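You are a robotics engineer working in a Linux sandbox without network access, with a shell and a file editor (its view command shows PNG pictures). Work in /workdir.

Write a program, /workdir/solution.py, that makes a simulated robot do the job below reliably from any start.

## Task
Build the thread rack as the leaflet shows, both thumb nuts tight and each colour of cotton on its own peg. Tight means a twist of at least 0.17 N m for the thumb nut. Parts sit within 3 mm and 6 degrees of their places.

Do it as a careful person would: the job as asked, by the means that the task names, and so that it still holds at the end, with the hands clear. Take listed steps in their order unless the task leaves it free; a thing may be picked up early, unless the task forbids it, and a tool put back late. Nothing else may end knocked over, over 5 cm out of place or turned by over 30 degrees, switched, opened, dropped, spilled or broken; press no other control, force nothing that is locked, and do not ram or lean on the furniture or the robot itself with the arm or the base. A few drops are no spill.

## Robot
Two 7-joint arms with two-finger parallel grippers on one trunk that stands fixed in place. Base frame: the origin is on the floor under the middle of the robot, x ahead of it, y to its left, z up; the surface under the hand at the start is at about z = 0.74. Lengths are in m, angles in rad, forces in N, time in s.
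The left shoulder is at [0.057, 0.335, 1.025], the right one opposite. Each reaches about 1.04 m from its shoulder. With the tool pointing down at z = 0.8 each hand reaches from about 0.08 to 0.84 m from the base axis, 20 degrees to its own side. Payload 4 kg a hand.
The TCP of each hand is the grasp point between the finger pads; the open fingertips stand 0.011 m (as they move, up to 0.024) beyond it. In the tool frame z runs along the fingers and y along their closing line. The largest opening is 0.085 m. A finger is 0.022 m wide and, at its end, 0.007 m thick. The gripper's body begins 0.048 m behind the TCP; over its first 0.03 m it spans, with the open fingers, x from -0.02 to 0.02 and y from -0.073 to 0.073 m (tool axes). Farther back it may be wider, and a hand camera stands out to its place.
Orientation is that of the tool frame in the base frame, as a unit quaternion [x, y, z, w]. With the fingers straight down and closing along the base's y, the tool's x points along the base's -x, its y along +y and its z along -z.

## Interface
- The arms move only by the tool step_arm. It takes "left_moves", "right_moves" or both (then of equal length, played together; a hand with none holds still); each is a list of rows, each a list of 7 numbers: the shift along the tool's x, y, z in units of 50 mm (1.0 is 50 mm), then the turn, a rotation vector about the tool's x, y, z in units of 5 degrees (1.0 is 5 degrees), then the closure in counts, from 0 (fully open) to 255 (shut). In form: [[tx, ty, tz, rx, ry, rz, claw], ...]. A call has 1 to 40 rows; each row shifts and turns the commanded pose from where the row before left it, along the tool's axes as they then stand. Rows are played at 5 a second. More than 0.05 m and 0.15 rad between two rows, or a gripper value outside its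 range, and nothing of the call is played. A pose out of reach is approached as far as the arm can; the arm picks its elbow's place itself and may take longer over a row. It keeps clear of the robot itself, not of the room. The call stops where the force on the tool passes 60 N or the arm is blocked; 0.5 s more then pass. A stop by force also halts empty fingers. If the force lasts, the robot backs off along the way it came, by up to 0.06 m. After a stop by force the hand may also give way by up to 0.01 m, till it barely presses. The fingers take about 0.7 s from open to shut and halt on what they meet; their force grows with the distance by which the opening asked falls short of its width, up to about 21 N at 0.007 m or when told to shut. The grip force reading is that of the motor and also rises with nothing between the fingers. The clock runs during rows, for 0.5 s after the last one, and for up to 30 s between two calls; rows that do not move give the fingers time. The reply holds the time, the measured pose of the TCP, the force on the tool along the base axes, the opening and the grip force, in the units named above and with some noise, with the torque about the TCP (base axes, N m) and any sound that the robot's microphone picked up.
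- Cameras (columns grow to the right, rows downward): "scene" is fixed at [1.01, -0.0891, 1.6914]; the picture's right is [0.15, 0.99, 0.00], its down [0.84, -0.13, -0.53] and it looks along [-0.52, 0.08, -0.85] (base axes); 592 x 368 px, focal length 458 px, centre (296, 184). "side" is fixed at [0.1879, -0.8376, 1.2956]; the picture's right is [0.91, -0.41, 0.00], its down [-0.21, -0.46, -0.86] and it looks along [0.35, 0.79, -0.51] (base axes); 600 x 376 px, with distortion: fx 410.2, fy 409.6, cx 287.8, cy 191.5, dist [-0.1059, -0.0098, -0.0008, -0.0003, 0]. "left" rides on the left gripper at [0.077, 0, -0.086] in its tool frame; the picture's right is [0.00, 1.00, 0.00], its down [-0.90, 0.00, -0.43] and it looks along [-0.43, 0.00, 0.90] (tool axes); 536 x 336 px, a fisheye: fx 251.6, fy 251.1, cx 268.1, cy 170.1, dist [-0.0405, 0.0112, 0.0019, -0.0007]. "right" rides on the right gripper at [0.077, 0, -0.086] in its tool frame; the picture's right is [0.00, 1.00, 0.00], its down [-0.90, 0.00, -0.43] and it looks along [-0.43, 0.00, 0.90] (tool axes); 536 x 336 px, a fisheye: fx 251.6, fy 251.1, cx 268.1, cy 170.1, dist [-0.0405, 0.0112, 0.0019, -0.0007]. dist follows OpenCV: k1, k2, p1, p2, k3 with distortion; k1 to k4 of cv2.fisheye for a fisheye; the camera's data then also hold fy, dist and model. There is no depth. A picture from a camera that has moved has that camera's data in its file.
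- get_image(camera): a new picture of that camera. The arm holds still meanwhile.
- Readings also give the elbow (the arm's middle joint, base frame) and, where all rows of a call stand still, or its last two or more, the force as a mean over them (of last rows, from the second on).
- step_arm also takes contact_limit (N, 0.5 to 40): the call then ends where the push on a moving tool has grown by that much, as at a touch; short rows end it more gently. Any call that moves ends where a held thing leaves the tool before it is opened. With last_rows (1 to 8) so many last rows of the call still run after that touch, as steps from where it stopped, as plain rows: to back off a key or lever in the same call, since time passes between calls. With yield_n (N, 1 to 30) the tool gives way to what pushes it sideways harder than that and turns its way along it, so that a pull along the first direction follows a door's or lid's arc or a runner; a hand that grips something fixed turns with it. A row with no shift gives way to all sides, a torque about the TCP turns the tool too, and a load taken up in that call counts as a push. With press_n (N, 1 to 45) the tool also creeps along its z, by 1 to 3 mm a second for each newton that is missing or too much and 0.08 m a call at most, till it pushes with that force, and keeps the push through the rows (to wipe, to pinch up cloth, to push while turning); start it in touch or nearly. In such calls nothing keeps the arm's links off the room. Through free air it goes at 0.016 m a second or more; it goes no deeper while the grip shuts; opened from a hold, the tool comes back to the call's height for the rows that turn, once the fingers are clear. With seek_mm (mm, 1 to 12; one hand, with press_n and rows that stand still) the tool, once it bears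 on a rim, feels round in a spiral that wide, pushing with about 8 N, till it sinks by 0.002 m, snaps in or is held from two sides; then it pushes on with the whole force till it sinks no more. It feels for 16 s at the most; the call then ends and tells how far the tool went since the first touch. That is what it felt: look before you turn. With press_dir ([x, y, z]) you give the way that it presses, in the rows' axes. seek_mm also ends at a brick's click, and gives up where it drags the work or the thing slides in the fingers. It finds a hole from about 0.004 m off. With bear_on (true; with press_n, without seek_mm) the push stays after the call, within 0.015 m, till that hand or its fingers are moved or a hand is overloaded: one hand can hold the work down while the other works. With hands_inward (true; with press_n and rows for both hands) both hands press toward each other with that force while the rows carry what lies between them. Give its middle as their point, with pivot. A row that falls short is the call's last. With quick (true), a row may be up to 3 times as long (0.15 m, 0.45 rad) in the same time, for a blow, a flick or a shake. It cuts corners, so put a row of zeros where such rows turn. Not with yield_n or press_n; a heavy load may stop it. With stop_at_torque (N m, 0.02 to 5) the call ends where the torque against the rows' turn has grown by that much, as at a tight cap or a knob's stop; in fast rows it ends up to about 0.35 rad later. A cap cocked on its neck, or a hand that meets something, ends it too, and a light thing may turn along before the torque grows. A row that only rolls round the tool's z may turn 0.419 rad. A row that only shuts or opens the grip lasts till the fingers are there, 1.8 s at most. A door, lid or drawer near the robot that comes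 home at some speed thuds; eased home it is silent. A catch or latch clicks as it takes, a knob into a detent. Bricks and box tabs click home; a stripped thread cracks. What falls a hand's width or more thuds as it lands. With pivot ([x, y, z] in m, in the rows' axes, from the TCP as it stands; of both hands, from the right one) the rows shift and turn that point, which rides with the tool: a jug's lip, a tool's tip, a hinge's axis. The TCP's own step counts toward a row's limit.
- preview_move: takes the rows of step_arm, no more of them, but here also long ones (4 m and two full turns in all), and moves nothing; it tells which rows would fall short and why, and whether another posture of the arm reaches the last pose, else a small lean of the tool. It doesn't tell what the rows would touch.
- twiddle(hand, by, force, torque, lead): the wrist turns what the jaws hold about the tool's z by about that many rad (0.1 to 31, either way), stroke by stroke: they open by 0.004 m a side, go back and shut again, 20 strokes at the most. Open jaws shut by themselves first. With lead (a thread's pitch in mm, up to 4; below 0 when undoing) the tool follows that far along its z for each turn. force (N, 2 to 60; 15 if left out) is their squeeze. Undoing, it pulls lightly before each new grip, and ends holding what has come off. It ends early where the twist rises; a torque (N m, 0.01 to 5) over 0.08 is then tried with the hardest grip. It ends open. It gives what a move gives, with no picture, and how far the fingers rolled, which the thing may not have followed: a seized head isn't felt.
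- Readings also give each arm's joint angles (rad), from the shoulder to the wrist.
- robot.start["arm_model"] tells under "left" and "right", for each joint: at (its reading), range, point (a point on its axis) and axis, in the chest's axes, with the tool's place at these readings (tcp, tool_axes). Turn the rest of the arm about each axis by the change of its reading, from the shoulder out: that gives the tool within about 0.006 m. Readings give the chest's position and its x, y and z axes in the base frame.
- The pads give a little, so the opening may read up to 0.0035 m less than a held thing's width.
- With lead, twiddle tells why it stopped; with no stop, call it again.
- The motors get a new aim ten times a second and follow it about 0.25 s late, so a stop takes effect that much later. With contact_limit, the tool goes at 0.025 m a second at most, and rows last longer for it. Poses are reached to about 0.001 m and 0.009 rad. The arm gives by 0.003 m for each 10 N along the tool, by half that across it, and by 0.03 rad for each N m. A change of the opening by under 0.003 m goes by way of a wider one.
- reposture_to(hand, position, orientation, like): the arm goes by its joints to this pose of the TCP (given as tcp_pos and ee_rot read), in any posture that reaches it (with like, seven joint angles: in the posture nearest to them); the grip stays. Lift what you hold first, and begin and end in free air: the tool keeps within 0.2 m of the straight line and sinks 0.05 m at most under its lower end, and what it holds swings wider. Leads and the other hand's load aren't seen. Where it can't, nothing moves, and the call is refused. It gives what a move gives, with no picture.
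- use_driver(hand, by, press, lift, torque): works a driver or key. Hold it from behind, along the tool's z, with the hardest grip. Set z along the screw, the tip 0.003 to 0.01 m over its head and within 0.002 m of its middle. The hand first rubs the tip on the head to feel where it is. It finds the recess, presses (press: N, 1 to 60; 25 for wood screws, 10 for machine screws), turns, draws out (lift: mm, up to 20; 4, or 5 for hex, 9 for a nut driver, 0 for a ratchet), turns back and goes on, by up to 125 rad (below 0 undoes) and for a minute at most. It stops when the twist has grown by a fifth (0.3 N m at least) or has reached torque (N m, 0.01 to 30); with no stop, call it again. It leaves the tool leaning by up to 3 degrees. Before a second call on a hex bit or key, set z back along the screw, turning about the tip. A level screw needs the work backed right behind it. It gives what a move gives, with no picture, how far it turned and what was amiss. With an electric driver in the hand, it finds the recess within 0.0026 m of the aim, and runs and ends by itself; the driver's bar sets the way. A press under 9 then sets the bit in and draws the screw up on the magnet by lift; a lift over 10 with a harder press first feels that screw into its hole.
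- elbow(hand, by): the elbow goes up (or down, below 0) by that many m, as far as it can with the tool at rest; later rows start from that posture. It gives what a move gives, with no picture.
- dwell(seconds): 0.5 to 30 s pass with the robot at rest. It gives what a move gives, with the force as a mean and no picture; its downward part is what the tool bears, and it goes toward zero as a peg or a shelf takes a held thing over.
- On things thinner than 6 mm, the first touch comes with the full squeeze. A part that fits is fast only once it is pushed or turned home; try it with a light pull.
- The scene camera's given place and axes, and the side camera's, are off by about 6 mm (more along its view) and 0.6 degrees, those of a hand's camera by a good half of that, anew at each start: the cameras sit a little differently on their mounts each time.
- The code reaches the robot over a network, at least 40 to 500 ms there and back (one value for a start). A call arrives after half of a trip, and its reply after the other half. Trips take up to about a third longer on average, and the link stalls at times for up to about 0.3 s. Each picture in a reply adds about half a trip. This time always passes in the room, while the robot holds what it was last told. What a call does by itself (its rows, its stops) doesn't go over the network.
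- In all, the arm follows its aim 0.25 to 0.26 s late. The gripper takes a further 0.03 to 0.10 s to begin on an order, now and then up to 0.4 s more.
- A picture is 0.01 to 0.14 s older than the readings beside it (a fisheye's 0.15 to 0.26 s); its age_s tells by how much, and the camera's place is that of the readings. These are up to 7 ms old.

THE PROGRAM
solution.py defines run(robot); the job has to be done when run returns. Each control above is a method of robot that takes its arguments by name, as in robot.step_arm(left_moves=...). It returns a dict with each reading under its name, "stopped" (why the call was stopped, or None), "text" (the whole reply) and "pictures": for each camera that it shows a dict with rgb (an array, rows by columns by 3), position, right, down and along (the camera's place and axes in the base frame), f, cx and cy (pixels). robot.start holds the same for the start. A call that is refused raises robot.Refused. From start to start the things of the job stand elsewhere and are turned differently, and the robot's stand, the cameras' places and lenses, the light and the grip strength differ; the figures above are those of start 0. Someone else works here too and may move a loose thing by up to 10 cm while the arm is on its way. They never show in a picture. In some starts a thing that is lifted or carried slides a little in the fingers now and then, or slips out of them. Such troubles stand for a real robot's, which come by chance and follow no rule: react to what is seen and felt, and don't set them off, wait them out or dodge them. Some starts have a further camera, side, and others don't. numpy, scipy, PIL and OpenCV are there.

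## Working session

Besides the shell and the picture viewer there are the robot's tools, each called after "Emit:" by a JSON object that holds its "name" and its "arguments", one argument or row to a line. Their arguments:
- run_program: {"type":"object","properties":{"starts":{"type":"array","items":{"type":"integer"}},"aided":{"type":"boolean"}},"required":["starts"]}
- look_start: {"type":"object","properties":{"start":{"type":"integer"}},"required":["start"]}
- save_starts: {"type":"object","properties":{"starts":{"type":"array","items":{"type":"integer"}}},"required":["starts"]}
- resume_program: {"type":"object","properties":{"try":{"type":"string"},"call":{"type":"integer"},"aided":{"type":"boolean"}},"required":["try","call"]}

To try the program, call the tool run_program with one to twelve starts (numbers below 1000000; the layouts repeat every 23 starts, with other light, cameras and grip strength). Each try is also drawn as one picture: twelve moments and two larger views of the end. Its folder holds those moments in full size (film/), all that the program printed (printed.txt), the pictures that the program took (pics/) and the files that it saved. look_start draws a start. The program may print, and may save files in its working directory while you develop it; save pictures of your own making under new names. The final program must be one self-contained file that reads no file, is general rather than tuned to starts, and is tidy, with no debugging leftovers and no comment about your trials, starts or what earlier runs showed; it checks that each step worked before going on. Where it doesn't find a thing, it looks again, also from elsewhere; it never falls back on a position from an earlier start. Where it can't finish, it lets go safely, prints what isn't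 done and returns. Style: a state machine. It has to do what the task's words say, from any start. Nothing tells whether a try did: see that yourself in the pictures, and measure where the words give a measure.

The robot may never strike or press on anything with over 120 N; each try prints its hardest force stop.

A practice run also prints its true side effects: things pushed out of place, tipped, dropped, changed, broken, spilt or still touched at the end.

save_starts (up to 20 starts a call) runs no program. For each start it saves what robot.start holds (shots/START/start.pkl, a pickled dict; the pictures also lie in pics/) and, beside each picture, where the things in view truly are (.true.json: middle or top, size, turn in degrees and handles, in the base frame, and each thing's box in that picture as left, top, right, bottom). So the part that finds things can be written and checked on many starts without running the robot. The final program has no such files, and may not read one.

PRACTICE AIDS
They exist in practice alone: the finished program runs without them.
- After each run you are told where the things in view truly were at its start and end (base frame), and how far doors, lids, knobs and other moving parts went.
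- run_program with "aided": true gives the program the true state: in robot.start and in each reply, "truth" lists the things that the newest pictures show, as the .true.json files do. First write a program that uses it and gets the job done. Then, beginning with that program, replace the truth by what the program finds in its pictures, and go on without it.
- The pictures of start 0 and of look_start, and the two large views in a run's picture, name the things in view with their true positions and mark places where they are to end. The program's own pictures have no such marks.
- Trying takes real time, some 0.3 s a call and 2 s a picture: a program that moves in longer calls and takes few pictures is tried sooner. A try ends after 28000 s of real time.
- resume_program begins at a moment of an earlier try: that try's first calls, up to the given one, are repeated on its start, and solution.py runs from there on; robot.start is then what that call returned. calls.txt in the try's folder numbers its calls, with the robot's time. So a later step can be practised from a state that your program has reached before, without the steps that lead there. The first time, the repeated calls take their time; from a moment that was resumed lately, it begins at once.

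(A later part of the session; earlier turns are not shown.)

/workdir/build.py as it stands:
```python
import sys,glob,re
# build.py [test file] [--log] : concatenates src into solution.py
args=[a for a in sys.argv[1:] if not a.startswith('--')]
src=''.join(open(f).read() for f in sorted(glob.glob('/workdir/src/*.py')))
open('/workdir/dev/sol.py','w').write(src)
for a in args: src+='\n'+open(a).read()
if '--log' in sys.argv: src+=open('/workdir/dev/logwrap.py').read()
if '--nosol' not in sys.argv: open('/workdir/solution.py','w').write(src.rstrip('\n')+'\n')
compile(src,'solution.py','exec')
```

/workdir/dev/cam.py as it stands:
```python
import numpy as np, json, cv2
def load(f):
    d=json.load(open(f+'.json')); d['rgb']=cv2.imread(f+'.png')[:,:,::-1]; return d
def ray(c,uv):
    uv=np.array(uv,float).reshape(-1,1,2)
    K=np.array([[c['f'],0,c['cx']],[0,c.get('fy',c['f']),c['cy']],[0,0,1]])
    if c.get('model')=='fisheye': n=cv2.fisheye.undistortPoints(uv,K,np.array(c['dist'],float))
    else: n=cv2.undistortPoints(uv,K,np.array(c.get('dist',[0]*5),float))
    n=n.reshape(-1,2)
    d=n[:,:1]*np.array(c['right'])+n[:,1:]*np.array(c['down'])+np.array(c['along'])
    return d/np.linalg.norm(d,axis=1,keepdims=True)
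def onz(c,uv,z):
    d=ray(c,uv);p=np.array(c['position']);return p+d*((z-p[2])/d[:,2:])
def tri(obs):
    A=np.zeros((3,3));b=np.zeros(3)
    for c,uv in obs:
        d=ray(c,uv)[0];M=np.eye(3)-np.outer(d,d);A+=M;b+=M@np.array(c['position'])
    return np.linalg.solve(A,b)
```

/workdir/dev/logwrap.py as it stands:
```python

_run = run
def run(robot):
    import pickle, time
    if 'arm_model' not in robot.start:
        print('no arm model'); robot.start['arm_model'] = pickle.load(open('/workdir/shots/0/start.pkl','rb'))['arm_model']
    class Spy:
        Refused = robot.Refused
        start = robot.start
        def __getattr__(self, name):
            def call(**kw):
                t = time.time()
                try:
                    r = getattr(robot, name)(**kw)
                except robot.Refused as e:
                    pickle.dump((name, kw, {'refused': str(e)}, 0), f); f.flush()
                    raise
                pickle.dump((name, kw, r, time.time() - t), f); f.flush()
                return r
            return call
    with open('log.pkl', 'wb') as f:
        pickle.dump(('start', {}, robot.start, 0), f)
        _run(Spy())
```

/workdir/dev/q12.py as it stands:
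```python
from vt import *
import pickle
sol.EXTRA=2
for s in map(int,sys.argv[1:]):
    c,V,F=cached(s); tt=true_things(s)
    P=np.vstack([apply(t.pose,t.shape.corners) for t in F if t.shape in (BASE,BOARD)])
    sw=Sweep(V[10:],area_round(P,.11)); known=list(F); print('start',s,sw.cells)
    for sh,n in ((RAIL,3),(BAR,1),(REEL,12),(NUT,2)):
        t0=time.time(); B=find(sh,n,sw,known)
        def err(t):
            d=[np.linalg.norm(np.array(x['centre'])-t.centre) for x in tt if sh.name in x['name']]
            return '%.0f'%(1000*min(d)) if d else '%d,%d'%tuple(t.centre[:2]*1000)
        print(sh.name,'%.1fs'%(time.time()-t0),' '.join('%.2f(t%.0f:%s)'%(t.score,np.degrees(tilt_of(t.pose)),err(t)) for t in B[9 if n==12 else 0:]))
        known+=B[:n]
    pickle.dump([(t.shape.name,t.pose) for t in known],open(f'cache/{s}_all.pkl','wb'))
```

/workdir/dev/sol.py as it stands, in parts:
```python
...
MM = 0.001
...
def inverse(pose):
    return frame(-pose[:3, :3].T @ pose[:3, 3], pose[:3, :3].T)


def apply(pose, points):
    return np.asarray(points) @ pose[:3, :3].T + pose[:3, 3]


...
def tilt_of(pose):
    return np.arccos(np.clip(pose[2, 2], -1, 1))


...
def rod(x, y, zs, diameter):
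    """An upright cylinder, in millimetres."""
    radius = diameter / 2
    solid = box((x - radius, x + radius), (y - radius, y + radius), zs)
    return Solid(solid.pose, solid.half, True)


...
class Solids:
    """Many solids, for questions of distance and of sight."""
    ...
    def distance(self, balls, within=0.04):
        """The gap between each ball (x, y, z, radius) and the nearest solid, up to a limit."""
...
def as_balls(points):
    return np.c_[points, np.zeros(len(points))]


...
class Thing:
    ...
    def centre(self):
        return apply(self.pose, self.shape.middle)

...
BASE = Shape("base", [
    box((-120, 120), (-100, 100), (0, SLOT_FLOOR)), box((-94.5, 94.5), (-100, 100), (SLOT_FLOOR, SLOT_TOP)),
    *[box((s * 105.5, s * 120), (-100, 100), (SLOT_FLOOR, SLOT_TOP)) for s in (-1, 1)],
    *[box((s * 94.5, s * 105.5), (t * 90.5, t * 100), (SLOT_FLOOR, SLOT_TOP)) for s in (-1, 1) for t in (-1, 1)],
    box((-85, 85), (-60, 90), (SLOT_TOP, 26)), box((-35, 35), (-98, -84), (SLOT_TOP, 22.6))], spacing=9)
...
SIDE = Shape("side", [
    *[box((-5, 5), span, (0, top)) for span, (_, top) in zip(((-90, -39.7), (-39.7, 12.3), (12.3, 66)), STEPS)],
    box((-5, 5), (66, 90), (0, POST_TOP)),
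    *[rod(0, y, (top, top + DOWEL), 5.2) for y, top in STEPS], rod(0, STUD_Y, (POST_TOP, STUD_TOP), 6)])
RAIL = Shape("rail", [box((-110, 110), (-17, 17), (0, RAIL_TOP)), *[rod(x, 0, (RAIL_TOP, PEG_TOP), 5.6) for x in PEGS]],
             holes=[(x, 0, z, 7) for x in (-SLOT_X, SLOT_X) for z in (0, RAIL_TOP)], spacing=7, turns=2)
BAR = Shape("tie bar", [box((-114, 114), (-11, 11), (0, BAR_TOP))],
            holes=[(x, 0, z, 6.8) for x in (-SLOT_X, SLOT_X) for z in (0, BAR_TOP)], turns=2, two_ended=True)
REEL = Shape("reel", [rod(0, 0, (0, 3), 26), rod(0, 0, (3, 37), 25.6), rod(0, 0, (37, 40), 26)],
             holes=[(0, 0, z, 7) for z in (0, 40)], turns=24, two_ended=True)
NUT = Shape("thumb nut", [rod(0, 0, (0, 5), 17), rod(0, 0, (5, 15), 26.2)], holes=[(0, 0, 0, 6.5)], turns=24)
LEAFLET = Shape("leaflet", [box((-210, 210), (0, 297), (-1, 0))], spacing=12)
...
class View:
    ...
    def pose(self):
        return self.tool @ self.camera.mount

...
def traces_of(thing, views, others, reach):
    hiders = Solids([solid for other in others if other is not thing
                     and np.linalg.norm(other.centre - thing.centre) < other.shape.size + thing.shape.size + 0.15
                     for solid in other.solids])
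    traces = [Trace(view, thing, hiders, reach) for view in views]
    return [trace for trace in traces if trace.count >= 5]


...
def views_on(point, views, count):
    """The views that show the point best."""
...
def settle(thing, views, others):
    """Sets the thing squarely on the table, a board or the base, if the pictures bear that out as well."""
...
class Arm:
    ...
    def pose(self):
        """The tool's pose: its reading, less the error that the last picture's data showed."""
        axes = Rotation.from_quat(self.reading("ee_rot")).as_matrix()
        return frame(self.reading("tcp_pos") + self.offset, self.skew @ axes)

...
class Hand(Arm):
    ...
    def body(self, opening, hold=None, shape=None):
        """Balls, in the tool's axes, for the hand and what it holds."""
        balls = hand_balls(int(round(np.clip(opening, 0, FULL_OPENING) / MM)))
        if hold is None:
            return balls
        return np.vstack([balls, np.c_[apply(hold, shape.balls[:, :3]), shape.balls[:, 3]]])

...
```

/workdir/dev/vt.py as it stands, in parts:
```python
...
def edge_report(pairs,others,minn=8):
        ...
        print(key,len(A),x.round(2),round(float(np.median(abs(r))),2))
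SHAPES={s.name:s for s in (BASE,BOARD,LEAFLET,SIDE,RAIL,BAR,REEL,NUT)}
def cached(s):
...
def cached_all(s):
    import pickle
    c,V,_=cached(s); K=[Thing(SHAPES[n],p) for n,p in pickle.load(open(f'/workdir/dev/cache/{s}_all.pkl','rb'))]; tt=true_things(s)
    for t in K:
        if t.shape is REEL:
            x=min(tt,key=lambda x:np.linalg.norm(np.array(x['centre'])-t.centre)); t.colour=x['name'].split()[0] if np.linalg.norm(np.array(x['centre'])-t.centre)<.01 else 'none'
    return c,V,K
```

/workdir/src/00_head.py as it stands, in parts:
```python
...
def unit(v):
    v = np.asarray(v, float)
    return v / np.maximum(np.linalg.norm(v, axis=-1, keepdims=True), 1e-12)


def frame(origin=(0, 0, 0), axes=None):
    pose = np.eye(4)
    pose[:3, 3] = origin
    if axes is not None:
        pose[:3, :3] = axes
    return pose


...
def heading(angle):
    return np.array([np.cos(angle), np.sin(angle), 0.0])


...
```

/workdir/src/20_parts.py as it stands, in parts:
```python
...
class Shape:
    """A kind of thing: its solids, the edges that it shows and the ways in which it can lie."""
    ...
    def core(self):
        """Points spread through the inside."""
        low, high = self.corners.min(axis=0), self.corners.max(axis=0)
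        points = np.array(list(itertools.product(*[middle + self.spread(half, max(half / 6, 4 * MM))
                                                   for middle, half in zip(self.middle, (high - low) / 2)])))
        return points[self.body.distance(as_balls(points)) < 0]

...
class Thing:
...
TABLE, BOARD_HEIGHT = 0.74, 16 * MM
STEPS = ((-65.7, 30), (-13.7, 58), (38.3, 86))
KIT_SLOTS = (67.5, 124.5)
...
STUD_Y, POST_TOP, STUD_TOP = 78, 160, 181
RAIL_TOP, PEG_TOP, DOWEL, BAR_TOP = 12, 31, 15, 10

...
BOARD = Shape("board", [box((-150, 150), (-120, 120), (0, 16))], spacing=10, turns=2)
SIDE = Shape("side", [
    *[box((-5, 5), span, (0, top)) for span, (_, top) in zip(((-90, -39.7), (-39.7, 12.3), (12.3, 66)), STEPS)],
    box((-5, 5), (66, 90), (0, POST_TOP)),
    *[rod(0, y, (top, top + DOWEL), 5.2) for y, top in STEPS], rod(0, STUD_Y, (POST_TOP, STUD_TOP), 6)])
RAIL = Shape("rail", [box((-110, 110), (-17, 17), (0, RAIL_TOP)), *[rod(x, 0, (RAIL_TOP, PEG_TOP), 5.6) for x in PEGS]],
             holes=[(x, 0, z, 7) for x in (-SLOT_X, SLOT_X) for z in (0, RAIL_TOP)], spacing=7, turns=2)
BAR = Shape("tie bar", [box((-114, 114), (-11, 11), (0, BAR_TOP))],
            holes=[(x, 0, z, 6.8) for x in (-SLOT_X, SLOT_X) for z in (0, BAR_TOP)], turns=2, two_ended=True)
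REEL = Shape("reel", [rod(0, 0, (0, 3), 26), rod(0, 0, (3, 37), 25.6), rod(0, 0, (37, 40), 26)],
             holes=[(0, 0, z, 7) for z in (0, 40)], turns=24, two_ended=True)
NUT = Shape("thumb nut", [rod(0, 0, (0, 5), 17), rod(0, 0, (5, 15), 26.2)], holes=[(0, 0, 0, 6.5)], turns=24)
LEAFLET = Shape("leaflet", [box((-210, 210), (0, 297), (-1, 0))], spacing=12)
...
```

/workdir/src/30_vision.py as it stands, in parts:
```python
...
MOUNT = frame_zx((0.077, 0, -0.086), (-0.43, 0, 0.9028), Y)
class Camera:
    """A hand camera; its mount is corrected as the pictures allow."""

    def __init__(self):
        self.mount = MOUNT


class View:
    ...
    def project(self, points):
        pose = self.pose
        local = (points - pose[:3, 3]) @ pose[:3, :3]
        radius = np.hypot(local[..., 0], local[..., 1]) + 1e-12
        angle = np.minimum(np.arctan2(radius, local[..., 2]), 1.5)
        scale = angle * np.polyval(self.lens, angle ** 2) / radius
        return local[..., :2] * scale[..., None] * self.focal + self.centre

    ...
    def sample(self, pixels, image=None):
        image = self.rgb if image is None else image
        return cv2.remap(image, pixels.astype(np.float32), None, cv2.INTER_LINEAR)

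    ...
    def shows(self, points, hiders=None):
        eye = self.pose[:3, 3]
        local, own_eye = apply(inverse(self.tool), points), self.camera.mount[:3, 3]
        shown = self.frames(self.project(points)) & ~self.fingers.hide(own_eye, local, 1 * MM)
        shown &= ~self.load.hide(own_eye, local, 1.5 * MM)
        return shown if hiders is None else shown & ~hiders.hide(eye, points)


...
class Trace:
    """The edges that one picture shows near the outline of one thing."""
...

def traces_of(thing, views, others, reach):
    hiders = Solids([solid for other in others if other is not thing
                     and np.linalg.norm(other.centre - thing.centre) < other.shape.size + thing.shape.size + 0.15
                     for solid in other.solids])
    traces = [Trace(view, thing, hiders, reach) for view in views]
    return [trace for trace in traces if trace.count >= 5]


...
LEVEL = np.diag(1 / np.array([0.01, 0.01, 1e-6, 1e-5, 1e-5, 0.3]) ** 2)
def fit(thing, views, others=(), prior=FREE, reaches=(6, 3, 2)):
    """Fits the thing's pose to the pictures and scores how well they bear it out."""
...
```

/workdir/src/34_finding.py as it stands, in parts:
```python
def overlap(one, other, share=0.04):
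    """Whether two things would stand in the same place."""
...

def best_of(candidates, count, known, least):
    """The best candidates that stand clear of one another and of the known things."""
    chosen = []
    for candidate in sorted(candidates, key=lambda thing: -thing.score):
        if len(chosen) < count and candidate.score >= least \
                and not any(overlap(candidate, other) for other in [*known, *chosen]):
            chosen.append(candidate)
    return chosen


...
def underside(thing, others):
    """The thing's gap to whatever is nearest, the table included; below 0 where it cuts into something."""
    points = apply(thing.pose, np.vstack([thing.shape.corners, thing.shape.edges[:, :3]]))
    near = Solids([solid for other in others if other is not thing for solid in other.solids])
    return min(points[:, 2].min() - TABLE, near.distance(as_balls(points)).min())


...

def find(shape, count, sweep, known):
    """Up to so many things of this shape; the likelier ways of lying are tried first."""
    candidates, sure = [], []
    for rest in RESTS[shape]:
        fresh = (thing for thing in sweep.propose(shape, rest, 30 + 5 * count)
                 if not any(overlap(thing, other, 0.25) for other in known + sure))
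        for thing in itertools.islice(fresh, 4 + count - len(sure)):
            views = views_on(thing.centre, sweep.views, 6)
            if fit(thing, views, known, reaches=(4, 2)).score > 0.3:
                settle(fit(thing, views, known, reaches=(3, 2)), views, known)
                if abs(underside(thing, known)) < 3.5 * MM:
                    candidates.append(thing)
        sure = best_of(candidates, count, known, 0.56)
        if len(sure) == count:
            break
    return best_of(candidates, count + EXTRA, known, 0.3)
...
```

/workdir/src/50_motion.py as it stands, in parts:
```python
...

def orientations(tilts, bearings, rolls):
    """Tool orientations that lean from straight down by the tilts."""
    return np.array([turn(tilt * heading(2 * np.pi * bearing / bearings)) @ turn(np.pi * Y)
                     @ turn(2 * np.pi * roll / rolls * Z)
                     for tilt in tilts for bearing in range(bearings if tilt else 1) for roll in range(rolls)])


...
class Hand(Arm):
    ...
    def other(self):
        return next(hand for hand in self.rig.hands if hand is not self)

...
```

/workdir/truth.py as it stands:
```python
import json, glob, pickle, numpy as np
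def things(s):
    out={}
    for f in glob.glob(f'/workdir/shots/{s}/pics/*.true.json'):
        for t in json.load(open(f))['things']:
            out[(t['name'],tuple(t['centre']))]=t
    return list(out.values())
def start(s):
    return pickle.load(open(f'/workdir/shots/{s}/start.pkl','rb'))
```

View /workdir/v/a.png

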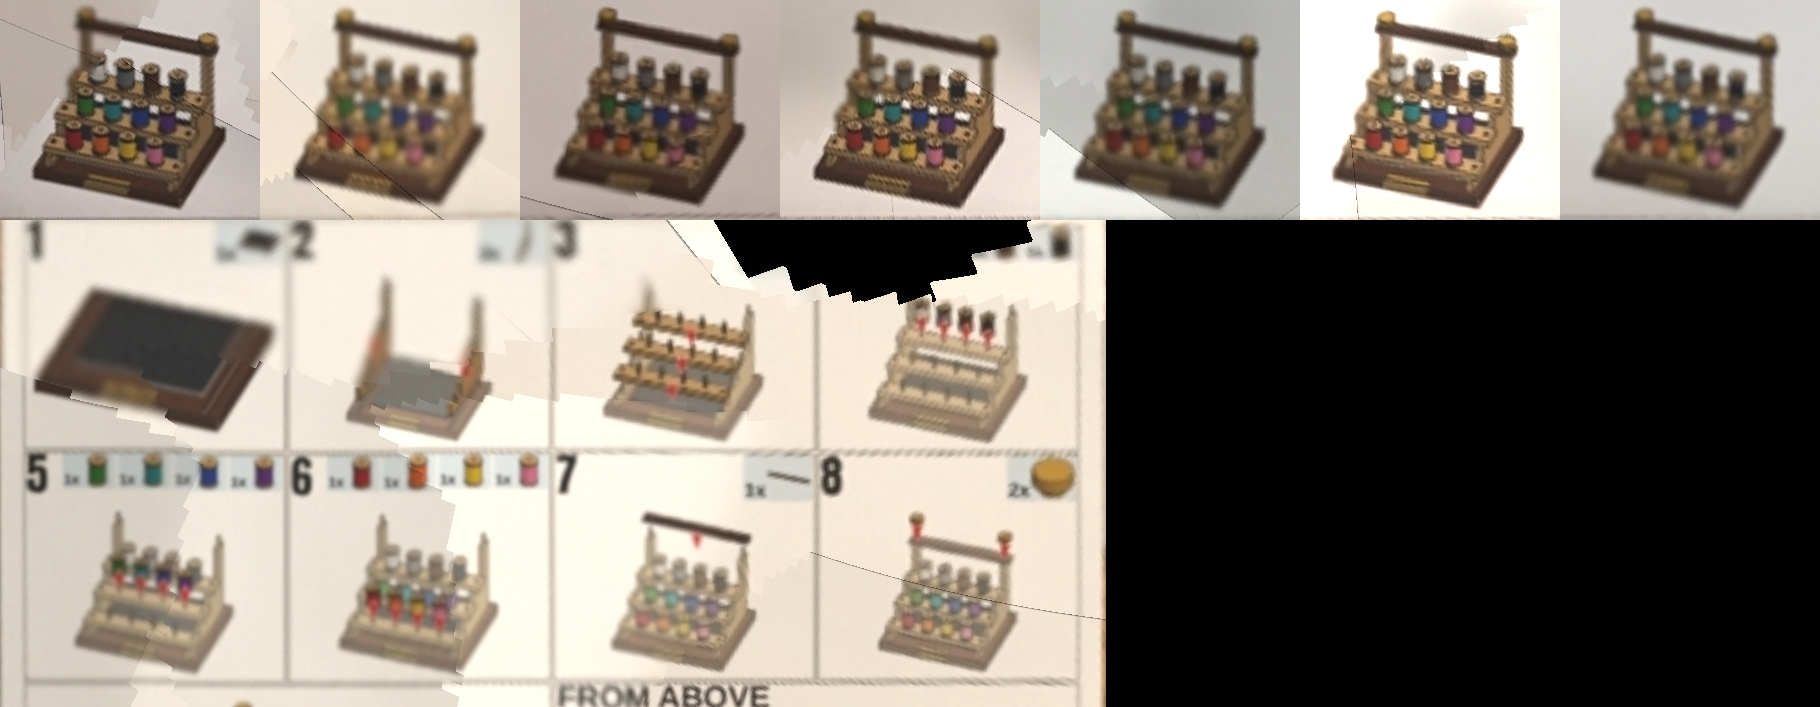

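```bash
cd /workdir; cd dev; cat >> vt.py <<'EOF'
def round_report(pairs,minn=10):
    from collections import defaultdict
    D=defaultdict(list)
    for t,views,others in pairs:
      sh=t.shape; rods=[(s.pose[0,3]/MM,s.pose[1,3]/MM) for s in sh.solids if s.round]+([(-100,0),(100,0)] if sh in (RAIL,BAR) else [])
      for tr in traces_of(t,views,others,3):
        loc=apply(inverse(t.pose),tr.points)/MM; pull=tr.by_thing[:,:3]@t.pose[:3,:3]*MM
        k=np.argmax(tr.strength*np.exp(-.5*(tr.offsets/1.5)**2),1); i=np.arange(len(k)); off=tr.offsets[i,k]; st=tr.strength[i,k]
        for p,g,o,s in zip(loc,pull,off,st):
            c=min(rods,key=lambda c:np.hypot(p[0]-c[0],p[1]-c[1])); d=np.r_[p[:2]-c,0]; r=np.linalg.norm(d)
            if s<0.5 or r>(14 if sh.turns==24 else 4): continue
            rim=np.linalg.norm(sh.edges[:,:3]/MM-p,axis=1).min()<0.01
            D[(round(c[0],1),round(c[1],1),round(2*r,1),round(p[2],1) if rim else -1)].append((2*0.5*g@d/r,g[0],g[1],g[2],o))
    for key in sorted(D):
        A=np.array(D[key])
        if len(A)<minn: continue
        w=np.ones(len(A))
        for it in range(8):
            x=np.linalg.solve((A[:,:4].T*w)@A[:,:4]+np.eye(4)*0.3,(A[:,:4].T*w)@A[:,4]); r=A[:,4]-A[:,:4]@x; w=1/(1+(r/0.5)**2)
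        print('  ',tuple(map(float,key)),len(A),'d_dia %.2f dx %.2f dy %.2f dz %.2f'%(2*x[0],*x[1:]),round(float(np.median(abs(r))),2))
EOF
cat > q15.py <<'EOF'
from vt import *
P={}
for s in (1,4,5,7,8,19,22):
    c,V,K=cached_all(s)
    for t in K:
        if t.colour=='none' or t.shape is LEAFLET or (t.shape is NUT and (t.centre[0]>.9 or 0.2<tilt_of(t.pose)<3)): continue
        vs=views_on(t.centre,V,8); settle(t,vs,K)
        P.setdefault(t.shape,[]).append((t,vs,K))
for sh in (NUT,REEL,RAIL,BAR,SIDE):
    print(sh.name); round_report(P[sh],30)
for sh in (RAIL,BAR,SIDE,BASE):
    print(sh.name); edge_report([(t,vs) for t,vs,K in P[sh]],[],150)
EOF
python3 q15.py
```

```text
thumb nut
   (0.0, 0.0, 6.5, 0.0) 89 d_dia -0.65 dx -0.23 dy -0.27 dz -2.44 0.23
   (0.0, 0.0, 17.0, 0.0) 261 d_dia -0.52 dx -0.71 dy -0.38 dz -0.50 0.64
   (0.0, 0.0, 17.0, 5.0) 95 d_dia -1.01 dx 0.14 dy -0.16 dz -0.77 0.31
   (0.0, 0.0, 26.2, -1.0) 276 d_dia -0.37 dx 0.12 dy -0.22 dz 0.00 0.62
   (0.0, 0.0, 26.2, 5.0) 1241 d_dia -0.50 dx -0.05 dy 0.20 dz -0.19 0.63
   (0.0, 0.0, 26.2, 15.0) 2293 d_dia -0.21 dx 0.01 dy -0.02 dz 0.75 0.42
reel
   (0.0, 0.0, 7.0, 0.0) 64 d_dia 0.58 dx 0.23 dy -0.82 dz 0.81 0.5
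   (0.0, 0.0, 7.0, 40.0) 7518 d_dia -0.33 dx 0.06 dy -0.01 dz 0.12 0.22
   (0.0, 0.0, 25.6, -1.0) 7327 d_dia -0.28 dx 0.10 dy -0.06 dz -0.00 0.3
   (0.0, 0.0, 25.6, 3.0) 7197 d_dia -0.55 dx 0.34 dy -0.13 dz 0.25 0.76
   (0.0, 0.0, 25.6, 37.0) 3968 d_dia -1.01 dx -0.37 dy 0.09 dz 0.09 0.36
   (0.0, 0.0, 26.0, -1.0) 1879 d_dia -0.13 dx -0.09 dy -0.02 dz 0.00 0.4
   (0.0, 0.0, 26.0, 0.0) 7048 d_dia -0.43 dx 0.21 dy -0.15 dz -0.18 0.61
   (0.0, 0.0, 26.0, 3.0) 7507 d_dia -0.55 dx 0.31 dy -0.17 dz 0.06 0.76
   (0.0, 0.0, 26.0, 37.0) 7927 d_dia -0.14 dx -0.24 dy 0.09 dz 0.99 0.35
   (0.0, 0.0, 26.0, 40.0) 14742 d_dia 0.57 dx -0.13 dy 0.02 dz -0.52 0.3
rail
   (-100.0, 0.0, 7.0, 12.0) 1449 d_dia -0.14 dx -0.05 dy 0.01 dz -0.09 0.19
   (-66.0, 0.0, 5.6, -1.0) 1215 d_dia 0.05 dx 0.04 dy 0.00 dz 0.00 0.2
   (-66.0, 0.0, 5.6, 12.0) 982 d_dia -0.19 dx -0.03 dy 0.02 dz 0.41 0.2
   (-66.0, 0.0, 5.6, 31.0) 1156 d_dia -0.62 dx 0.06 dy 0.12 dz 2.44 1.01
   (-22.0, 0.0, 5.6, -1.0) 1329 d_dia 0.12 dx 0.03 dy -0.03 dz -0.00 0.2
   (-22.0, 0.0, 5.6, 12.0) 1136 d_dia -0.16 dx 0.02 dy -0.01 dz 0.40 0.21
   (-22.0, 0.0, 5.6, 31.0) 1300 d_dia -1.56 dx 0.12 dy 0.07 dz 3.17 1.09
   (22.0, 0.0, 5.6, -1.0) 1279 d_dia 0.11 dx 0.04 dy -0.00 dz -0.00 0.19
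   (22.0, 0.0, 5.6, 12.0) 1108 d_dia -0.16 dx 0.04 dy -0.01 dz 0.37 0.21
   (22.0, 0.0, 5.6, 31.0) 1272 d_dia -0.35 dx 0.09 dy -0.15 dz 1.41 0.95
   (66.0, 0.0, 5.6, -1.0) 1100 d_dia 0.09 dx 0.04 dy 0.01 dz -0.00 0.21
   (66.0, 0.0, 5.6, 12.0) 954 d_dia -0.25 dx 0.05 dy -0.02 dz 0.36 0.2
   (66.0, 0.0, 5.6, 31.0) 1156 d_dia -1.21 dx -0.06 dy -0.21 dz 2.69 1.06
   (100.0, 0.0, 7.0, 12.0) 1487 d_dia -0.05 dx -0.02 dy -0.04 dz -0.02 0.18
tie bar
   (-100.0, 0.0, 6.8, 10.0) 514 d_dia 0.26 dx 0.04 dy 0.07 dz 0.03 0.22
   (100.0, 0.0, 6.8, 10.0) 415 d_dia 0.19 dx -0.05 dy 0.10 dz 0.07 0.22
side
   (0.0, -65.7, 5.2, -1.0) 704 d_dia 0.61 dx -0.15 dy -0.24 dz -0.00 0.26
   (0.0, -65.7, 5.2, 30.0) 706 d_dia 0.12 dx -0.14 dy -0.13 dz 0.43 0.24
   (0.0, -65.7, 5.2, 45.0) 1066 d_dia -0.53 dx 0.06 dy -0.08 dz 1.14 0.63
   (0.0, -13.7, 5.2, -1.0) 778 d_dia 0.54 dx -0.03 dy -0.15 dz 0.00 0.25
   (0.0, -13.7, 5.2, 58.0) 773 d_dia 0.15 dx -0.15 dy -0.15 dz 0.33 0.25
   (0.0, -13.7, 5.2, 73.0) 1183 d_dia -0.26 dx 0.01 dy -0.16 dz 0.75 0.74
   (0.0, 38.3, 5.2, -1.0) 722 d_dia 0.55 dx -0.02 dy -0.09 dz 0.00 0.26
   (0.0, 38.3, 5.2, 86.0) 707 d_dia 0.28 dx -0.07 dy -0.15 dz 0.36 0.26
   (0.0, 38.3, 5.2, 101.0) 982 d_dia -0.69 dx 0.02 dy 0.58 dz 0.21 0.7
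   (0.0, 78.0, 6.0, -1.0) 444 d_dia -0.18 dx 0.07 dy 0.12 dz -0.00 0.43
   (0.0, 78.0, 6.0, 160.0) 323 d_dia -0.60 dx -0.04 dy 0.22 dz 0.08 0.53
   (0.0, 78.0, 6.0, 181.0) 348 d_dia -1.52 dx 0.19 dy 0.21 dz 0.09 0.66
rail
('*', -17.0, 0.0) 2201 [-0.    0.25 -0.09] 0.29
('*', -17.0, 12.0) 4520 [ 0.    0.17 -0.55] 0.21
('*', 17.0, 0.0) 2088 [ 0.   -0.25 -0.09] 0.31
('*', 17.0, 12.0) 4355 [-0.   -0.17 -0.29] 0.21
(-110.0, '*', 12.0) 594 [ 0.12 -0.    0.24] 0.25
(110.0, '*', 0.0) 237 [-0.38 -0.   -0.25] 0.53
(110.0, '*', 12.0) 611 [-0.14 -0.   -0.  ] 0.19
tie bar
('*', -11.0, -0.0) 783 [-0.   -0.42  2.15] 0.22
('*', -11.0, 10.0) 1736 [ 0.   0.1 -0. ] 0.26
('*', 11.0, 0.0) 1002 [0.   0.08 0.58] 0.2
('*', 11.0, 10.0) 1807 [-0.   -0.04 -0.1 ] 0.24
(-114.0, '*', 10.0) 162 [0.11 0.   0.03] 0.24
side
('*', -39.7, 58.0) 207 [-0.    0.14 -0.17] 0.22
('*', -90.0, 30.0) 186 [ 0.    0.43 -0.23] 0.2
('*', 12.3, 86.0) 220 [-0.    0.13 -0.23] 0.24
(-5.0, '*', 0.0) 642 [-1.21 -0.    8.69] 0.31
(-5.0, '*', 30.0) 638 [ 0.18  0.   -0.4 ] 0.26
(-5.0, '*', 58.0) 805 [ 0.13  0.   -0.27] 0.27
(-5.0, '*', 86.0) 711 [ 0.32 -0.   -0.28] 0.3
(-5.0, -39.7, '*') 228 [0.04 0.12 0.  ] 0.36
(-5.0, 12.3, '*') 294 [ 0.13  0.19 -0.  ] 0.3
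(-5.0, 66.0, '*') 634 [ 0.23  0.52 -0.  ] 0.29
(-5.0, 90.0, '*') 743 [ 0.17  0.02 -0.  ] 0.29
(5.0, '*', 0.0) 2389 [ 1.26 -0.   10.09] 0.22
(5.0, '*', 160.0) 201 [-0.13  0.   -0.72] 0.3
(5.0, '*', 30.0) 781 [-0.21 -0.   -0.61] 0.2
(5.0, '*', 58.0) 941 [-0.17 -0.   -0.56] 0.24
(5.0, '*', 86.0) 836 [-0.14  0.   -0.7 ] 0.24
(5.0, -39.7, '*') 357 [-0.34 -0.17 -0.  ] 0.4
(5.0, -90.0, '*') 260 [-0.34 -0.36 -0.  ] 0.47
(5.0, 12.3, '*') 387 [-0.22  0.14  0.  ] 0.4
(5.0, 66.0, '*') 737 [-0.15  0.56  0.  ] 0.38
(5.0, 90.0, '*') 1582 [-0.28 -0.19  0.  ] 0.31
base
('*', -100.0, 0.0) 317 [0.   0.54 0.84] 0.45
('*', -100.0, 22.0) 1239 [ 0.    0.14 -0.3 ] 0.47
('*', -60.0, 22.0) 284 [ 0.   -0.56  0.96] 0.4
('*', -60.0, 26.0) 1030 [ 0.   -0.11  0.07] 0.32
('*', -84.0, 22.0) 373 [ 0.    0.06 -0.18] 0.22
('*', -84.0, 22.6) 445 [ 0.    0.11 -0.68] 0.23
('*', -98.0, 22.0) 204 [-0.   -0.35 -0.47] 0.29
('*', -98.0, 22.6) 440 [ 0.   -0.37 -0.44] 0.26
('*', 100.0, 0.0) 323 [-0.   -0.83  0.07] 0.43
('*', 100.0, 22.0) 1373 [-0.   -0.03 -0.39] 0.29
('*', 90.0, 22.0) 285 [-0.    0.48  0.86] 0.28
('*', 90.0, 26.0) 1037 [-0.    0.25  0.53] 0.47
(-105.5, '*', 12.0) 591 [-0.34 -0.   -0.76] 0.41
(-105.5, '*', 22.0) 984 [-0.23 -0.   -0.95] 0.2
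(-120.0, '*', -0.0) 245 [0.38 0.   1.42] 0.85
(-120.0, '*', 22.0) 936 [0.13 0.   0.01] 0.27
(-85.0, '*', 22.0) 351 [-0.75  0.    1.48] 0.22
(-85.0, '*', 26.0) 900 [ 0.35 -0.    0.39] 0.43
(-94.5, '*', 12.0) 314 [-0.42 -0.   -1.07] 0.35
(-94.5, '*', 22.0) 1052 [-0.15  0.   -0.17] 0.21
(105.5, '*', 12.0) 667 [ 0.28 -0.   -0.68] 0.38
(105.5, '*', 22.0) 1056 [ 0.28  0.   -0.78] 0.15
(120.0, '*', 22.0) 1049 [ 0.16  0.   -0.46] 0.22
(85.0, '*', 22.0) 168 [ 0.07  0.   -0.18] 0.16
(85.0, '*', 26.0) 907 [ 0.18 -0.   -0.02] 0.37
(94.5, '*', 12.0) 177 [-0.37  0.   -1.66] 0.25
(94.5, '*', 22.0) 1080 [0.12 0.   0.03] 0.24
```

```bash
cd /workdir && python3 - <<'EOF'
s=open('src/20_parts.py').read()
s=s.replace("STEPS = ((-65.7, 30), (-13.7, 58), (38.3, 86))","STEPS = ((-66, 30), (-14, 58), (38, 86))")
s=s.replace("= 12, 31, 15, 10","= 12, 34, 16, 10").replace("((-90, -39.7), (-39.7, 12.3), (12.3, 66))","((-90, -40), (-40, 12), (12, 66))")
s=s.replace("(top, top + DOWEL), 5.2)","(top, top + DOWEL), 5.6)").replace("(POST_TOP, STUD_TOP), 6)","(POST_TOP, STUD_TOP), 5.7)").replace("(x, 0, z, 6.8)","(x, 0, z, 7)")
s=s.replace("rod(0, 0, (3, 37), 25.6)","rod(0, 0, (3, 37), 25.2)").replace("holes=[(0, 0, z, 7) for z in (0, 40)]","holes=[(0, 0, z, 6.8) for z in (0, 40)]")
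s=s.replace("[rod(0, 0, (0, 5), 17), rod(0, 0, (5, 15), 26.2)], holes=[(0, 0, 0, 6.5)]","[rod(0, 0, (0, 5), 16), rod(0, 0, (5, 16), 26)], holes=[(0, 0, 0, 5.8)]")
s=s.replace("SIDE = Shape(",'PINS = Shape("board\'s pins", [rod(x, y, (16, 24), 5.6) for x in (6, 64, 122) for y in (-87, -29, 29, 87)])\nSIDE = Shape(')
open('src/20_parts.py','w').write(s)

s=open('src/34_finding.py').read()
s=s.replace('''            if fit(thing, views, known, reaches=(4, 2)).score > 0.3:
                settle(fit(thing, views, known, reaches=(3, 2)), views, known)
                if abs(underside(thing, known)) < 3.5 * MM:
                    candidates.append(thing)
''','''            if fit(thing, views, known, reaches=(4, 2)).score < 0.3 or not looks_right(thing, views, known):
                continue
            if shape is NUT and not any(overlap(thing, other) for other in candidates):
                candidates += [tumbled(thing, views, known)]
            candidates.append(settle(fit(thing, views, known, reaches=(3, 2)), views, known))
        candidates = [thing for thing in candidates if abs(underside(thing, known)) < 3.5 * MM]
''')
s=s.replace('''def find(shape''','''def tumbled(nut, views, others):
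    """The nut in the attitude that suits the pictures best: its outline alone says little about that."""
    trials = [Thing(NUT, frame(nut.centre) @ attitude @ frame(-NUT.middle))
              for attitude in orientations(np.arange(5) * np.pi / 5, 8, 1)]
    best = max((fit(trial, views, others, reaches=(3, 2)) for trial in [*trials, Thing(NUT, nut.pose)]),
               key=lambda trial: trial.score)
    return settle(fit(best, views, others, reaches=(2, 2)), views, others)


def find_pins(views, known):
    """The pins on one half of the board that has no slots."""
    return best_of([fit(Thing(PINS, board.pose @ end), views_on(apply(board.pose @ end, PINS.middle), views, 8), known, LEVEL, (2,))
                    for board in known if board.shape is BOARD for end in BOARD.symmetries], 1, [], 0.3)


def find(shape''')
s=s.replace("        sure = best_of(candidates, count, known, 0.56)","        sure = best_of(candidates, count, known, 0.52)")
s=s.replace("if not any(overlap(thing, other, 0.25) for other in known + sure))","if not any(overlap(thing, other, 0.25) or behind(thing, other) for other in known + sure))")
s=s.replace('''def best_of(''','''def behind(thing, other):
    x, _, z = apply(inverse(other.pose), thing.centre)
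    return other.shape is LEAFLET and abs(x) < 0.21 and z < 0


def best_of(''')
open('src/34_finding.py','w').write(s)

s=open('src/50_motion.py').read()
i=s.index("def orientations"); j=s.index("GAZES =")
fn=s[i:j]; s=s[:i].rstrip('\n')+'\n'+s[j:]
open('src/50_motion.py','w').write(s)
s=open('src/00_head.py').read()
s=s.rstrip('\n')+'\n\n\n'+fn.rstrip('\n').replace('Tool orientations that lean','Orientations whose z leans')+'\n'
open('src/00_head.py','w').write(s)
s=open('src/30_vision.py').read()
s=s.replace('''its mount is corrected as the pictures allow."""''','''its mount and the colour that it gives to the boards are learnt from its pictures."""''').replace("self.mount = MOUNT\n","self.mount, self.board = MOUNT, None\n")
open('src/30_vision.py','w').write(s)
EOF
cat > src/33_colours.py <<'EOF'


# ---------------------------------------------------------------- colours

# Brightness, red against green and blue against green, as logarithms and relative to the boards.
COTTONS = {
    "white": (-0.18, -0.14, 0.24), "grey": (-0.7, -0.15, 0.28), "brown": (-1.22, 0.18, 0.0),
    "black": (-1.5, -0.12, 0.25), "green": (-1.1, -0.72, -0.43), "teal": (-0.85, -1.08, 0.29),
    "blue": (-1.0, -0.46, 0.83), "purple": (-0.97, 0.28, 0.9), "red": (-1.18, 0.9, 0.28),
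    "orange": (-0.88, 0.49, -0.52), "yellow": (-0.75, 0.02, -1.0), "pink": (-0.48, 0.36, 0.46)}
WOOD, BRASS = (0, 0, 0), (-0.5, 0.07, -0.5)
AROUND = np.array([heading(angle) for angle in np.arange(16) * np.pi / 8])
COTTON_SURFACE = np.vstack([np.c_[12.6 * MM * AROUND + height * MM * Z, AROUND] for height in (13, 20, 27)])
FLANGE_SURFACE = np.vstack([np.c_[8.5 * MM * AROUND + (20 + 20 * end) * MM * Z, np.tile(end * Z, (16, 1))]
                            for end in (-1, 1)])
NUT_SURFACE = np.vstack([np.c_[7 * MM * AROUND + 16 * MM * Z, np.tile(Z, (16, 1))],
                         np.c_[10.5 * MM * AROUND + 5 * MM * Z, np.tile(-Z, (16, 1))],
                         np.c_[13 * MM * AROUND + 10 * MM * Z, AROUND]])
BOARD_SURFACE = np.array([[x * MM, y * MM, BOARD_HEIGHT, *Z] for x in range(-140, 141, 20) for y in range(-110, 111, 20)])


def colours_of(thing, surface, view, others):
    """The colours (logarithms) of those surface points that face the camera, as if they all faced up."""
    points, normals = apply(thing.pose, surface[:, :3]), surface[:, 3:] @ thing.pose[:3, :3].T
    facing = np.sum(unit(view.pose[:3, 3] - points) * normals, axis=1) > 0.25
    facing[facing] = view.shows(points[facing], hiders_of(thing, others))
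    if not facing.any():
        return np.zeros((0, 3))
    return np.log(view.sample(view.project(points[facing])[None])[0] + 8.0) + 0.55 * (1 - normals[facing, 2:])


def balance(views, known):
    """Learns what colour each camera gives to the boards."""
    for camera in {view.camera for view in views}:
        camera.board = np.median(np.vstack([colours_of(board, BOARD_SURFACE, view, known) for board in known for view in views
                                            if board.shape is BOARD and view.camera is camera]), axis=0)


def tone(thing, surface, views, others):
    """The tone of a surface, or None where it is not seen."""
    colours = np.vstack([colours_of(thing, surface, view, others) - view.camera.board for view in views])
    if len(colours) < 6:
        return None
    red, green, blue = np.median(colours, axis=0)
    return np.array([(red + green + blue) / 3, red - green, blue - green])


def unlike(one, other):
    return np.linalg.norm((np.array(one) - other) / [0.3, 0.12, 0.12])


def looks_right(thing, views, others):
    """Whether the colours suit a reel or a nut; the larger parts are told by their edges alone."""
    if thing.shape is NUT:
        seen = tone(thing, NUT_SURFACE, views, others)
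        return seen is not None and unlike(seen, BRASS) < 2.6
    if thing.shape is REEL:
        flange, cotton = (tone(thing, surface, views, others) for surface in (FLANGE_SURFACE, COTTON_SURFACE))
        return (flange is None or unlike(flange, WOOD) < 3.5) and (flange is not None or cotton is not None) \
            and (cotton is None or min(unlike(cotton, colour) for colour in COTTONS.values()) < 3.5)
    return True


def name_colours(reels, names, views, others):
    """Gives each reel one of the names, so that they suit best as a whole."""
    tones = [tone(reel, COTTON_SURFACE, views_on(reel.centre, views, 14), others) for reel in reels]
    cost = [[9.0 if seen is None else unlike(seen, COTTONS[name]) ** 2 for name in names] for seen in tones]
    for reel, name in zip(*linear_sum_assignment(np.reshape(cost, (len(reels), len(names))))):
        reels[reel].colour = names[name]
EOF
rm src/36_colours.py
python3 - <<'EOF'
s=open('/workdir/src/30_vision.py').read()
old=s[s.index("def traces_of"):s.index("    traces = [Trace(")]
new='''def hiders_of(thing, others):
    return Solids([solid for other in others if other is not thing
                   and np.linalg.norm(other.centre - thing.centre) < other.shape.size + thing.shape.size + 0.15
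                   for solid in other.solids])


def traces_of(thing, views, others, reach):
    hiders = hiders_of(thing, others)
'''
s=s.replace(old,new); open('/workdir/src/30_vision.py','w').write(s)
EOF
python3 build.py --nosol; cd dev; sed -i 's/for s in (BASE,BOARD,LEAFLET/for s in (PINS,BASE,BOARD,LEAFLET/' vt.py; cat > q13.py <<'EOF'
from vt import *
from collections import defaultdict
D=defaultdict(list); np.set_printoptions(precision=2); PP=[]
for s in (1,4,5,7,8,19,22):
    c,V,K=cached_all(s); balance(V,K)
    p=find_pins(V,K); print(s,[(t.score,) for t in p]); PP+=[(t,views_on(t.centre,V,8),K) for t in p]
    for t in K:
        vs=views_on(t.centre,V,14)
        for name,sf in ((t.colour,COTTON_SURFACE),('wood',FLANGE_SURFACE)) if t.shape is REEL else (('brass',NUT_SURFACE),) if t.shape is NUT else ():
            x=tone(t,sf,vs,K)
            if x is not None: D[name].append(x)
for k,v in D.items(): print('%-7s'%k,np.median(v,0),np.min(v,0)-np.median(v,0),np.max(v,0)-np.median(v,0))
round_report(PP[:7],100)
EOF
python3 q13.py | grep -v "(64\|(122"
```

```text
1 [(0.553533743625351,)]
4 [(0.4257013356320182,)]
5 [(0.5129235171031364,)]
7 [(0.4859632555891131,)]
8 [(0.4794712574936994,)]
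19 [(0.5290504546103697,)]
22 [(0.47169322436662964,)]
black   [-0.98  0.1  -0.01] [-0.17 -0.03 -0.04] [0.11 0.04 0.06]
wood    [-0.05  0.22 -0.24] [-0.48 -0.04 -0.11] [0.19 0.09 0.16]
brown   [-0.67  0.39 -0.23] [-0.13 -0.05 -0.08] [0.06 0.07 0.02]
teal    [-0.32 -0.86  0.05] [-0.07 -0.11 -0.02] [0.04 0.12 0.01]
purple  [-0.43  0.51  0.66] [-0.2  -0.04 -0.04] [0.06 0.03 0.14]
red     [-0.67  1.11  0.04] [-0.11 -0.1  -0.07] [0.13 0.07 0.07]
blue    [-0.54 -0.25  0.62] [-0.13 -0.07 -0.09] [0.21 0.14 0.03]
pink    [0.02 0.56 0.21] [-0.12 -0.03 -0.04] [0.17 0.02 0.03]
yellow  [-0.2   0.23 -1.22] [-0.24 -0.03 -0.1 ] [0.18 0.08 0.09]
orange  [-0.35  0.66 -0.72] [-0.2  -0.02 -0.06] [0.15 0.08 0.04]
grey    [-0.14  0.05  0.04] [-0.13 -0.01 -0.05] [0.03 0.06 0.04]
white   [0.33 0.07 0.  ] [-0.1  -0.01 -0.03] [0.1  0.05 0.01]
green   [-0.61 -0.55 -0.66] [-0.19 -0.06 -0.07] [0.22 0.13 0.06]
brass   [-0.45  0.32 -0.74] [-0.12 -0.09 -0.03] [0.11 0.02 0.09]
   (6.0, -87.0, 5.6, -1.0) 116 d_dia 0.16 dx -0.26 dy -0.06 dz 0.00 0.25
   (6.0, -87.0, 5.6, 16.0) 290 d_dia -0.31 dx -0.16 dy -0.02 dz 0.57 0.2
   (6.0, -87.0, 5.6, 24.0) 359 d_dia -0.61 dx -0.01 dy 0.10 dz 1.44 0.48
   (6.0, -29.0, 5.6, -1.0) 147 d_dia 0.06 dx -0.18 dy -0.01 dz 0.00 0.21
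   (6.0, -29.0, 5.6, 16.0) 354 d_dia -0.32 dx -0.19 dy 0.08 dz 0.62 0.2
   (6.0, -29.0, 5.6, 24.0) 436 d_dia -0.50 dx -0.14 dy 0.08 dz 1.64 0.44
   (6.0, 29.0, 5.6, -1.0) 120 d_dia 0.07 dx -0.24 dy 0.08 dz 0.00 0.2
   (6.0, 29.0, 5.6, 16.0) 323 d_dia -0.33 dx -0.16 dy 0.13 dz 0.62 0.18
   (6.0, 29.0, 5.6, 24.0) 360 d_dia -1.13 dx -0.13 dy 0.50 dz 1.49 0.5
   (6.0, 87.0, 5.6, -1.0) 105 d_dia -0.10 dx -0.07 dy -0.08 dz -0.00 0.29
   (6.0, 87.0, 5.6, 16.0) 305 d_dia -0.36 dx -0.09 dy 0.22 dz 0.63 0.25
   (6.0, 87.0, 5.6, 24.0) 378 d_dia -1.35 dx -0.04 dy 0.27 dz 1.09 0.6
```

```bash
cd /workdir && python3 - <<'EOF'
s=open('src/33_colours.py').read()
old=s[s.index("COTTONS = {"):s.index("AROUND =")]
new='''COTTONS = {
    "white": (0.33, 0.07, 0.0), "grey": (-0.15, 0.06, 0.03), "brown": (-0.68, 0.39, -0.24),
    "black": (-1.0, 0.1, 0.0), "green": (-0.6, -0.53, -0.66), "teal": (-0.32, -0.86, 0.05),
    "blue": (-0.52, -0.23, 0.6), "purple": (-0.46, 0.51, 0.68), "red": (-0.67, 1.1, 0.04),
    "orange": (-0.36, 0.68, -0.72), "yellow": (-0.22, 0.24, -1.22), "pink": (0.03, 0.56, 0.21)}
WOOD, BRASS = (-0.1, 0.23, -0.24), (-0.45, 0.3, -0.72)
'''
s=s.replace(old,new); open('src/33_colours.py','w').write(s)
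s=open('src/20_parts.py').read()
s=s.replace("rod(x, y, (16, 24), 5.6)","rod(x, y, (16, 26), 5.6)"); open('src/20_parts.py','w').write(s)
s=open('dev/q12.py').read()
s=s.replace("known=list(F);","balance(V,F); known=F+find_pins(V,F);").replace("        known+=B[:n]","""        known+=B[:n]
        if sh is REEL:
            name_colours(B[:n],list(COTTONS),V,known); print('wrong colours',[t.colour for t in B[:n] if min(tt,key=lambda x:np.linalg.norm(np.array(x['centre'])-t.centre))['name'].split()[0]!=t.colour])""")
open('dev/q12.py','w').write(s)
EOF
python3 build.py --nosol; cd dev; python3 q12.py 1 4 5 7 > o1.txt & python3 q12.py 8 19 22 > o2.txt; wait; cat o1.txt o2.txt | grep -v "^rail\|^tie\|colours \[\]"
```

```text
start 1 [520 288]
start 8 [536 272]Traceback (most recent call last):
  File "/workdir/dev/q12.py", line 9, in <module>
    t0=time.time(); B=find(sh,n,sw,known)
                      ~~~~^^^^^^^^^^^^^^^
  File "/workdir/dev/sol.py", line 880, in find
    for thing in itertools.islice(fresh, 4 + count - len(sure)):
                 ~~~~~~~~~~~~~~~~^^^^^^^^^^^^^^^^^^^^^^^^^^^^^^
  File "/workdir/dev/sol.py", line 879, in <genexpr>
    if not any(overlap(thing, other, 0.25) or behind(thing, other) for other in known + sure))
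           ~~~^^^^^^^^^^^^^^^^^^^^^^^^^^^^^^^^^^^^^^^^^^^^^^^^^^^^^^^^^^^^^^^^^^^^^^^^^^^^^^^
  File "/workdir/dev/sol.py", line 879, in <genexpr>
    if not any(overlap(thing, other, 0.25) or behind(thing, other) for other in known + sure))
               ~~~~~~~^^^^^^^^^^^^^^^^^^^^
  File "/workdir/dev/sol.py", line 777, in overlap
    return np.mean(other.shape.body.distance(as_balls(inside)) < 0) > share
                   ~~~~~~~~~~~~~~~~~~~~~~~~~^^^^^^^^^^^^^^^^^^
  File "/workdir/dev/sol.py", line 176, in distance
    near = np.all((self.centres + self.extent > low.min(0)) & (self.centres - self.extent < high.max(0)), axis=1)
                                                ~~~~~~~^^^
    return umr_minimum(a, axis, None, out, keepdims, initial, where)
ValueError: zero-size array to reduction operation minimum which has no identity
Traceback (most recent call last):
  File "/workdir/dev/q12.py", line 9, in <module>
    t0=time.time(); B=find(sh,n,sw,known)
                      ~~~~^^^^^^^^^^^^^^^
  File "/workdir/dev/sol.py", line 880, in find
    for thing in itertools.islice(fresh, 4 + count - len(sure)):
                 ~~~~~~~~~~~~~~~~^^^^^^^^^^^^^^^^^^^^^^^^^^^^^^
  File "/workdir/dev/sol.py", line 879, in <genexpr>
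    if not any(overlap(thing, other, 0.25) or behind(thing, other) for other in known + sure))
           ~~~^^^^^^^^^^^^^^^^^^^^^^^^^^^^^^^^^^^^^^^^^^^^^^^^^^^^^^^^^^^^^^^^^^^^^^^^^^^^^^^
  File "/workdir/dev/sol.py", line 879, in <genexpr>
    if not any(overlap(thing, other, 0.25) or behind(thing, other) for other in known + sure))
               ~~~~~~~^^^^^^^^^^^^^^^^^^^^
  File "/workdir/dev/sol.py", line 777, in overlap
    return np.mean(other.shape.body.distance(as_balls(inside)) < 0) > share
                   ~~~~~~~~~~~~~~~~~~~~~~~~~^^^^^^^^^^^^^^^^^^
  File "/workdir/dev/sol.py", line 176, in distance
    near = np.all((self.centres + self.extent > low.min(0)) & (self.centres - self.extent < high.max(0)), axis=1)
                                                ~~~~~~~^^^
ValueError: zero-size array to reduction operation minimum which has no identity
```

```bash
cd /workdir && python3 - <<'EOF'
s=open('src/20_parts.py').read()
s=s.replace("        return points[self.body.distance(as_balls(points)) < 0]","        return np.vstack([points[self.body.distance(as_balls(points)) < 0], self.body.centres])"); open('src/20_parts.py','w').write(s)
EOF
python3 build.py --nosol; cd dev; python3 q12.py 1 4 5 7 > o1.txt 2>&1 & python3 q12.py 8 19 22 > o2.txt 2>&1; wait; cat o1.txt o2.txt | grep -v "^rail\|^tie\|colours \[\]" | tail -30
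```

```text
start 1 [520 288]
reel 6.2s 0.64(t0:0) 0.59(t0:0) 0.53(t90:1)
thumb nut 2.8s 0.58(t0:256,195) 0.55(t0:480,86)
start 4 [520 264]
reel 3.2s 0.60(t0:0) 0.58(t0:1) 0.53(t0:1)
thumb nut 8.9s 0.50(t0:794,78) 0.49(t50:539,-16)
start 5 [528 280]
reel 5.5s 0.61(t0:1) 0.60(t90:1) 0.58(t0:0)
thumb nut 3.1s 0.65(t180:570,472) 0.57(t0:520,328)
start 7 [536 280]
reel 2.7s 0.64(t0:0) 0.63(t0:0) 0.60(t0:0)
thumb nut 2.5s 0.62(t0:461,-46) 0.58(t0:600,-111)
start 8 [536 272]
reel 5.7s 0.60(t90:1) 0.58(t0:0) 0.56(t0:1)
thumb nut 2.8s 0.60(t0:363,-126) 0.57(t0:561,-326)
start 19 [544 272]
reel 8.4s 0.64(t56:1) 0.64(t0:0) 0.63(t90:3)
thumb nut 3.1s 0.59(t0:304,-39) 0.58(t0:610,-426)
start 22 [528 272]
reel 8.7s 0.57(t0:0) 0.56(t0:0) 0.49(t54:1)
thumb nut 4.7s 0.63(t5:437,218) 0.52(t0:792,136)
```

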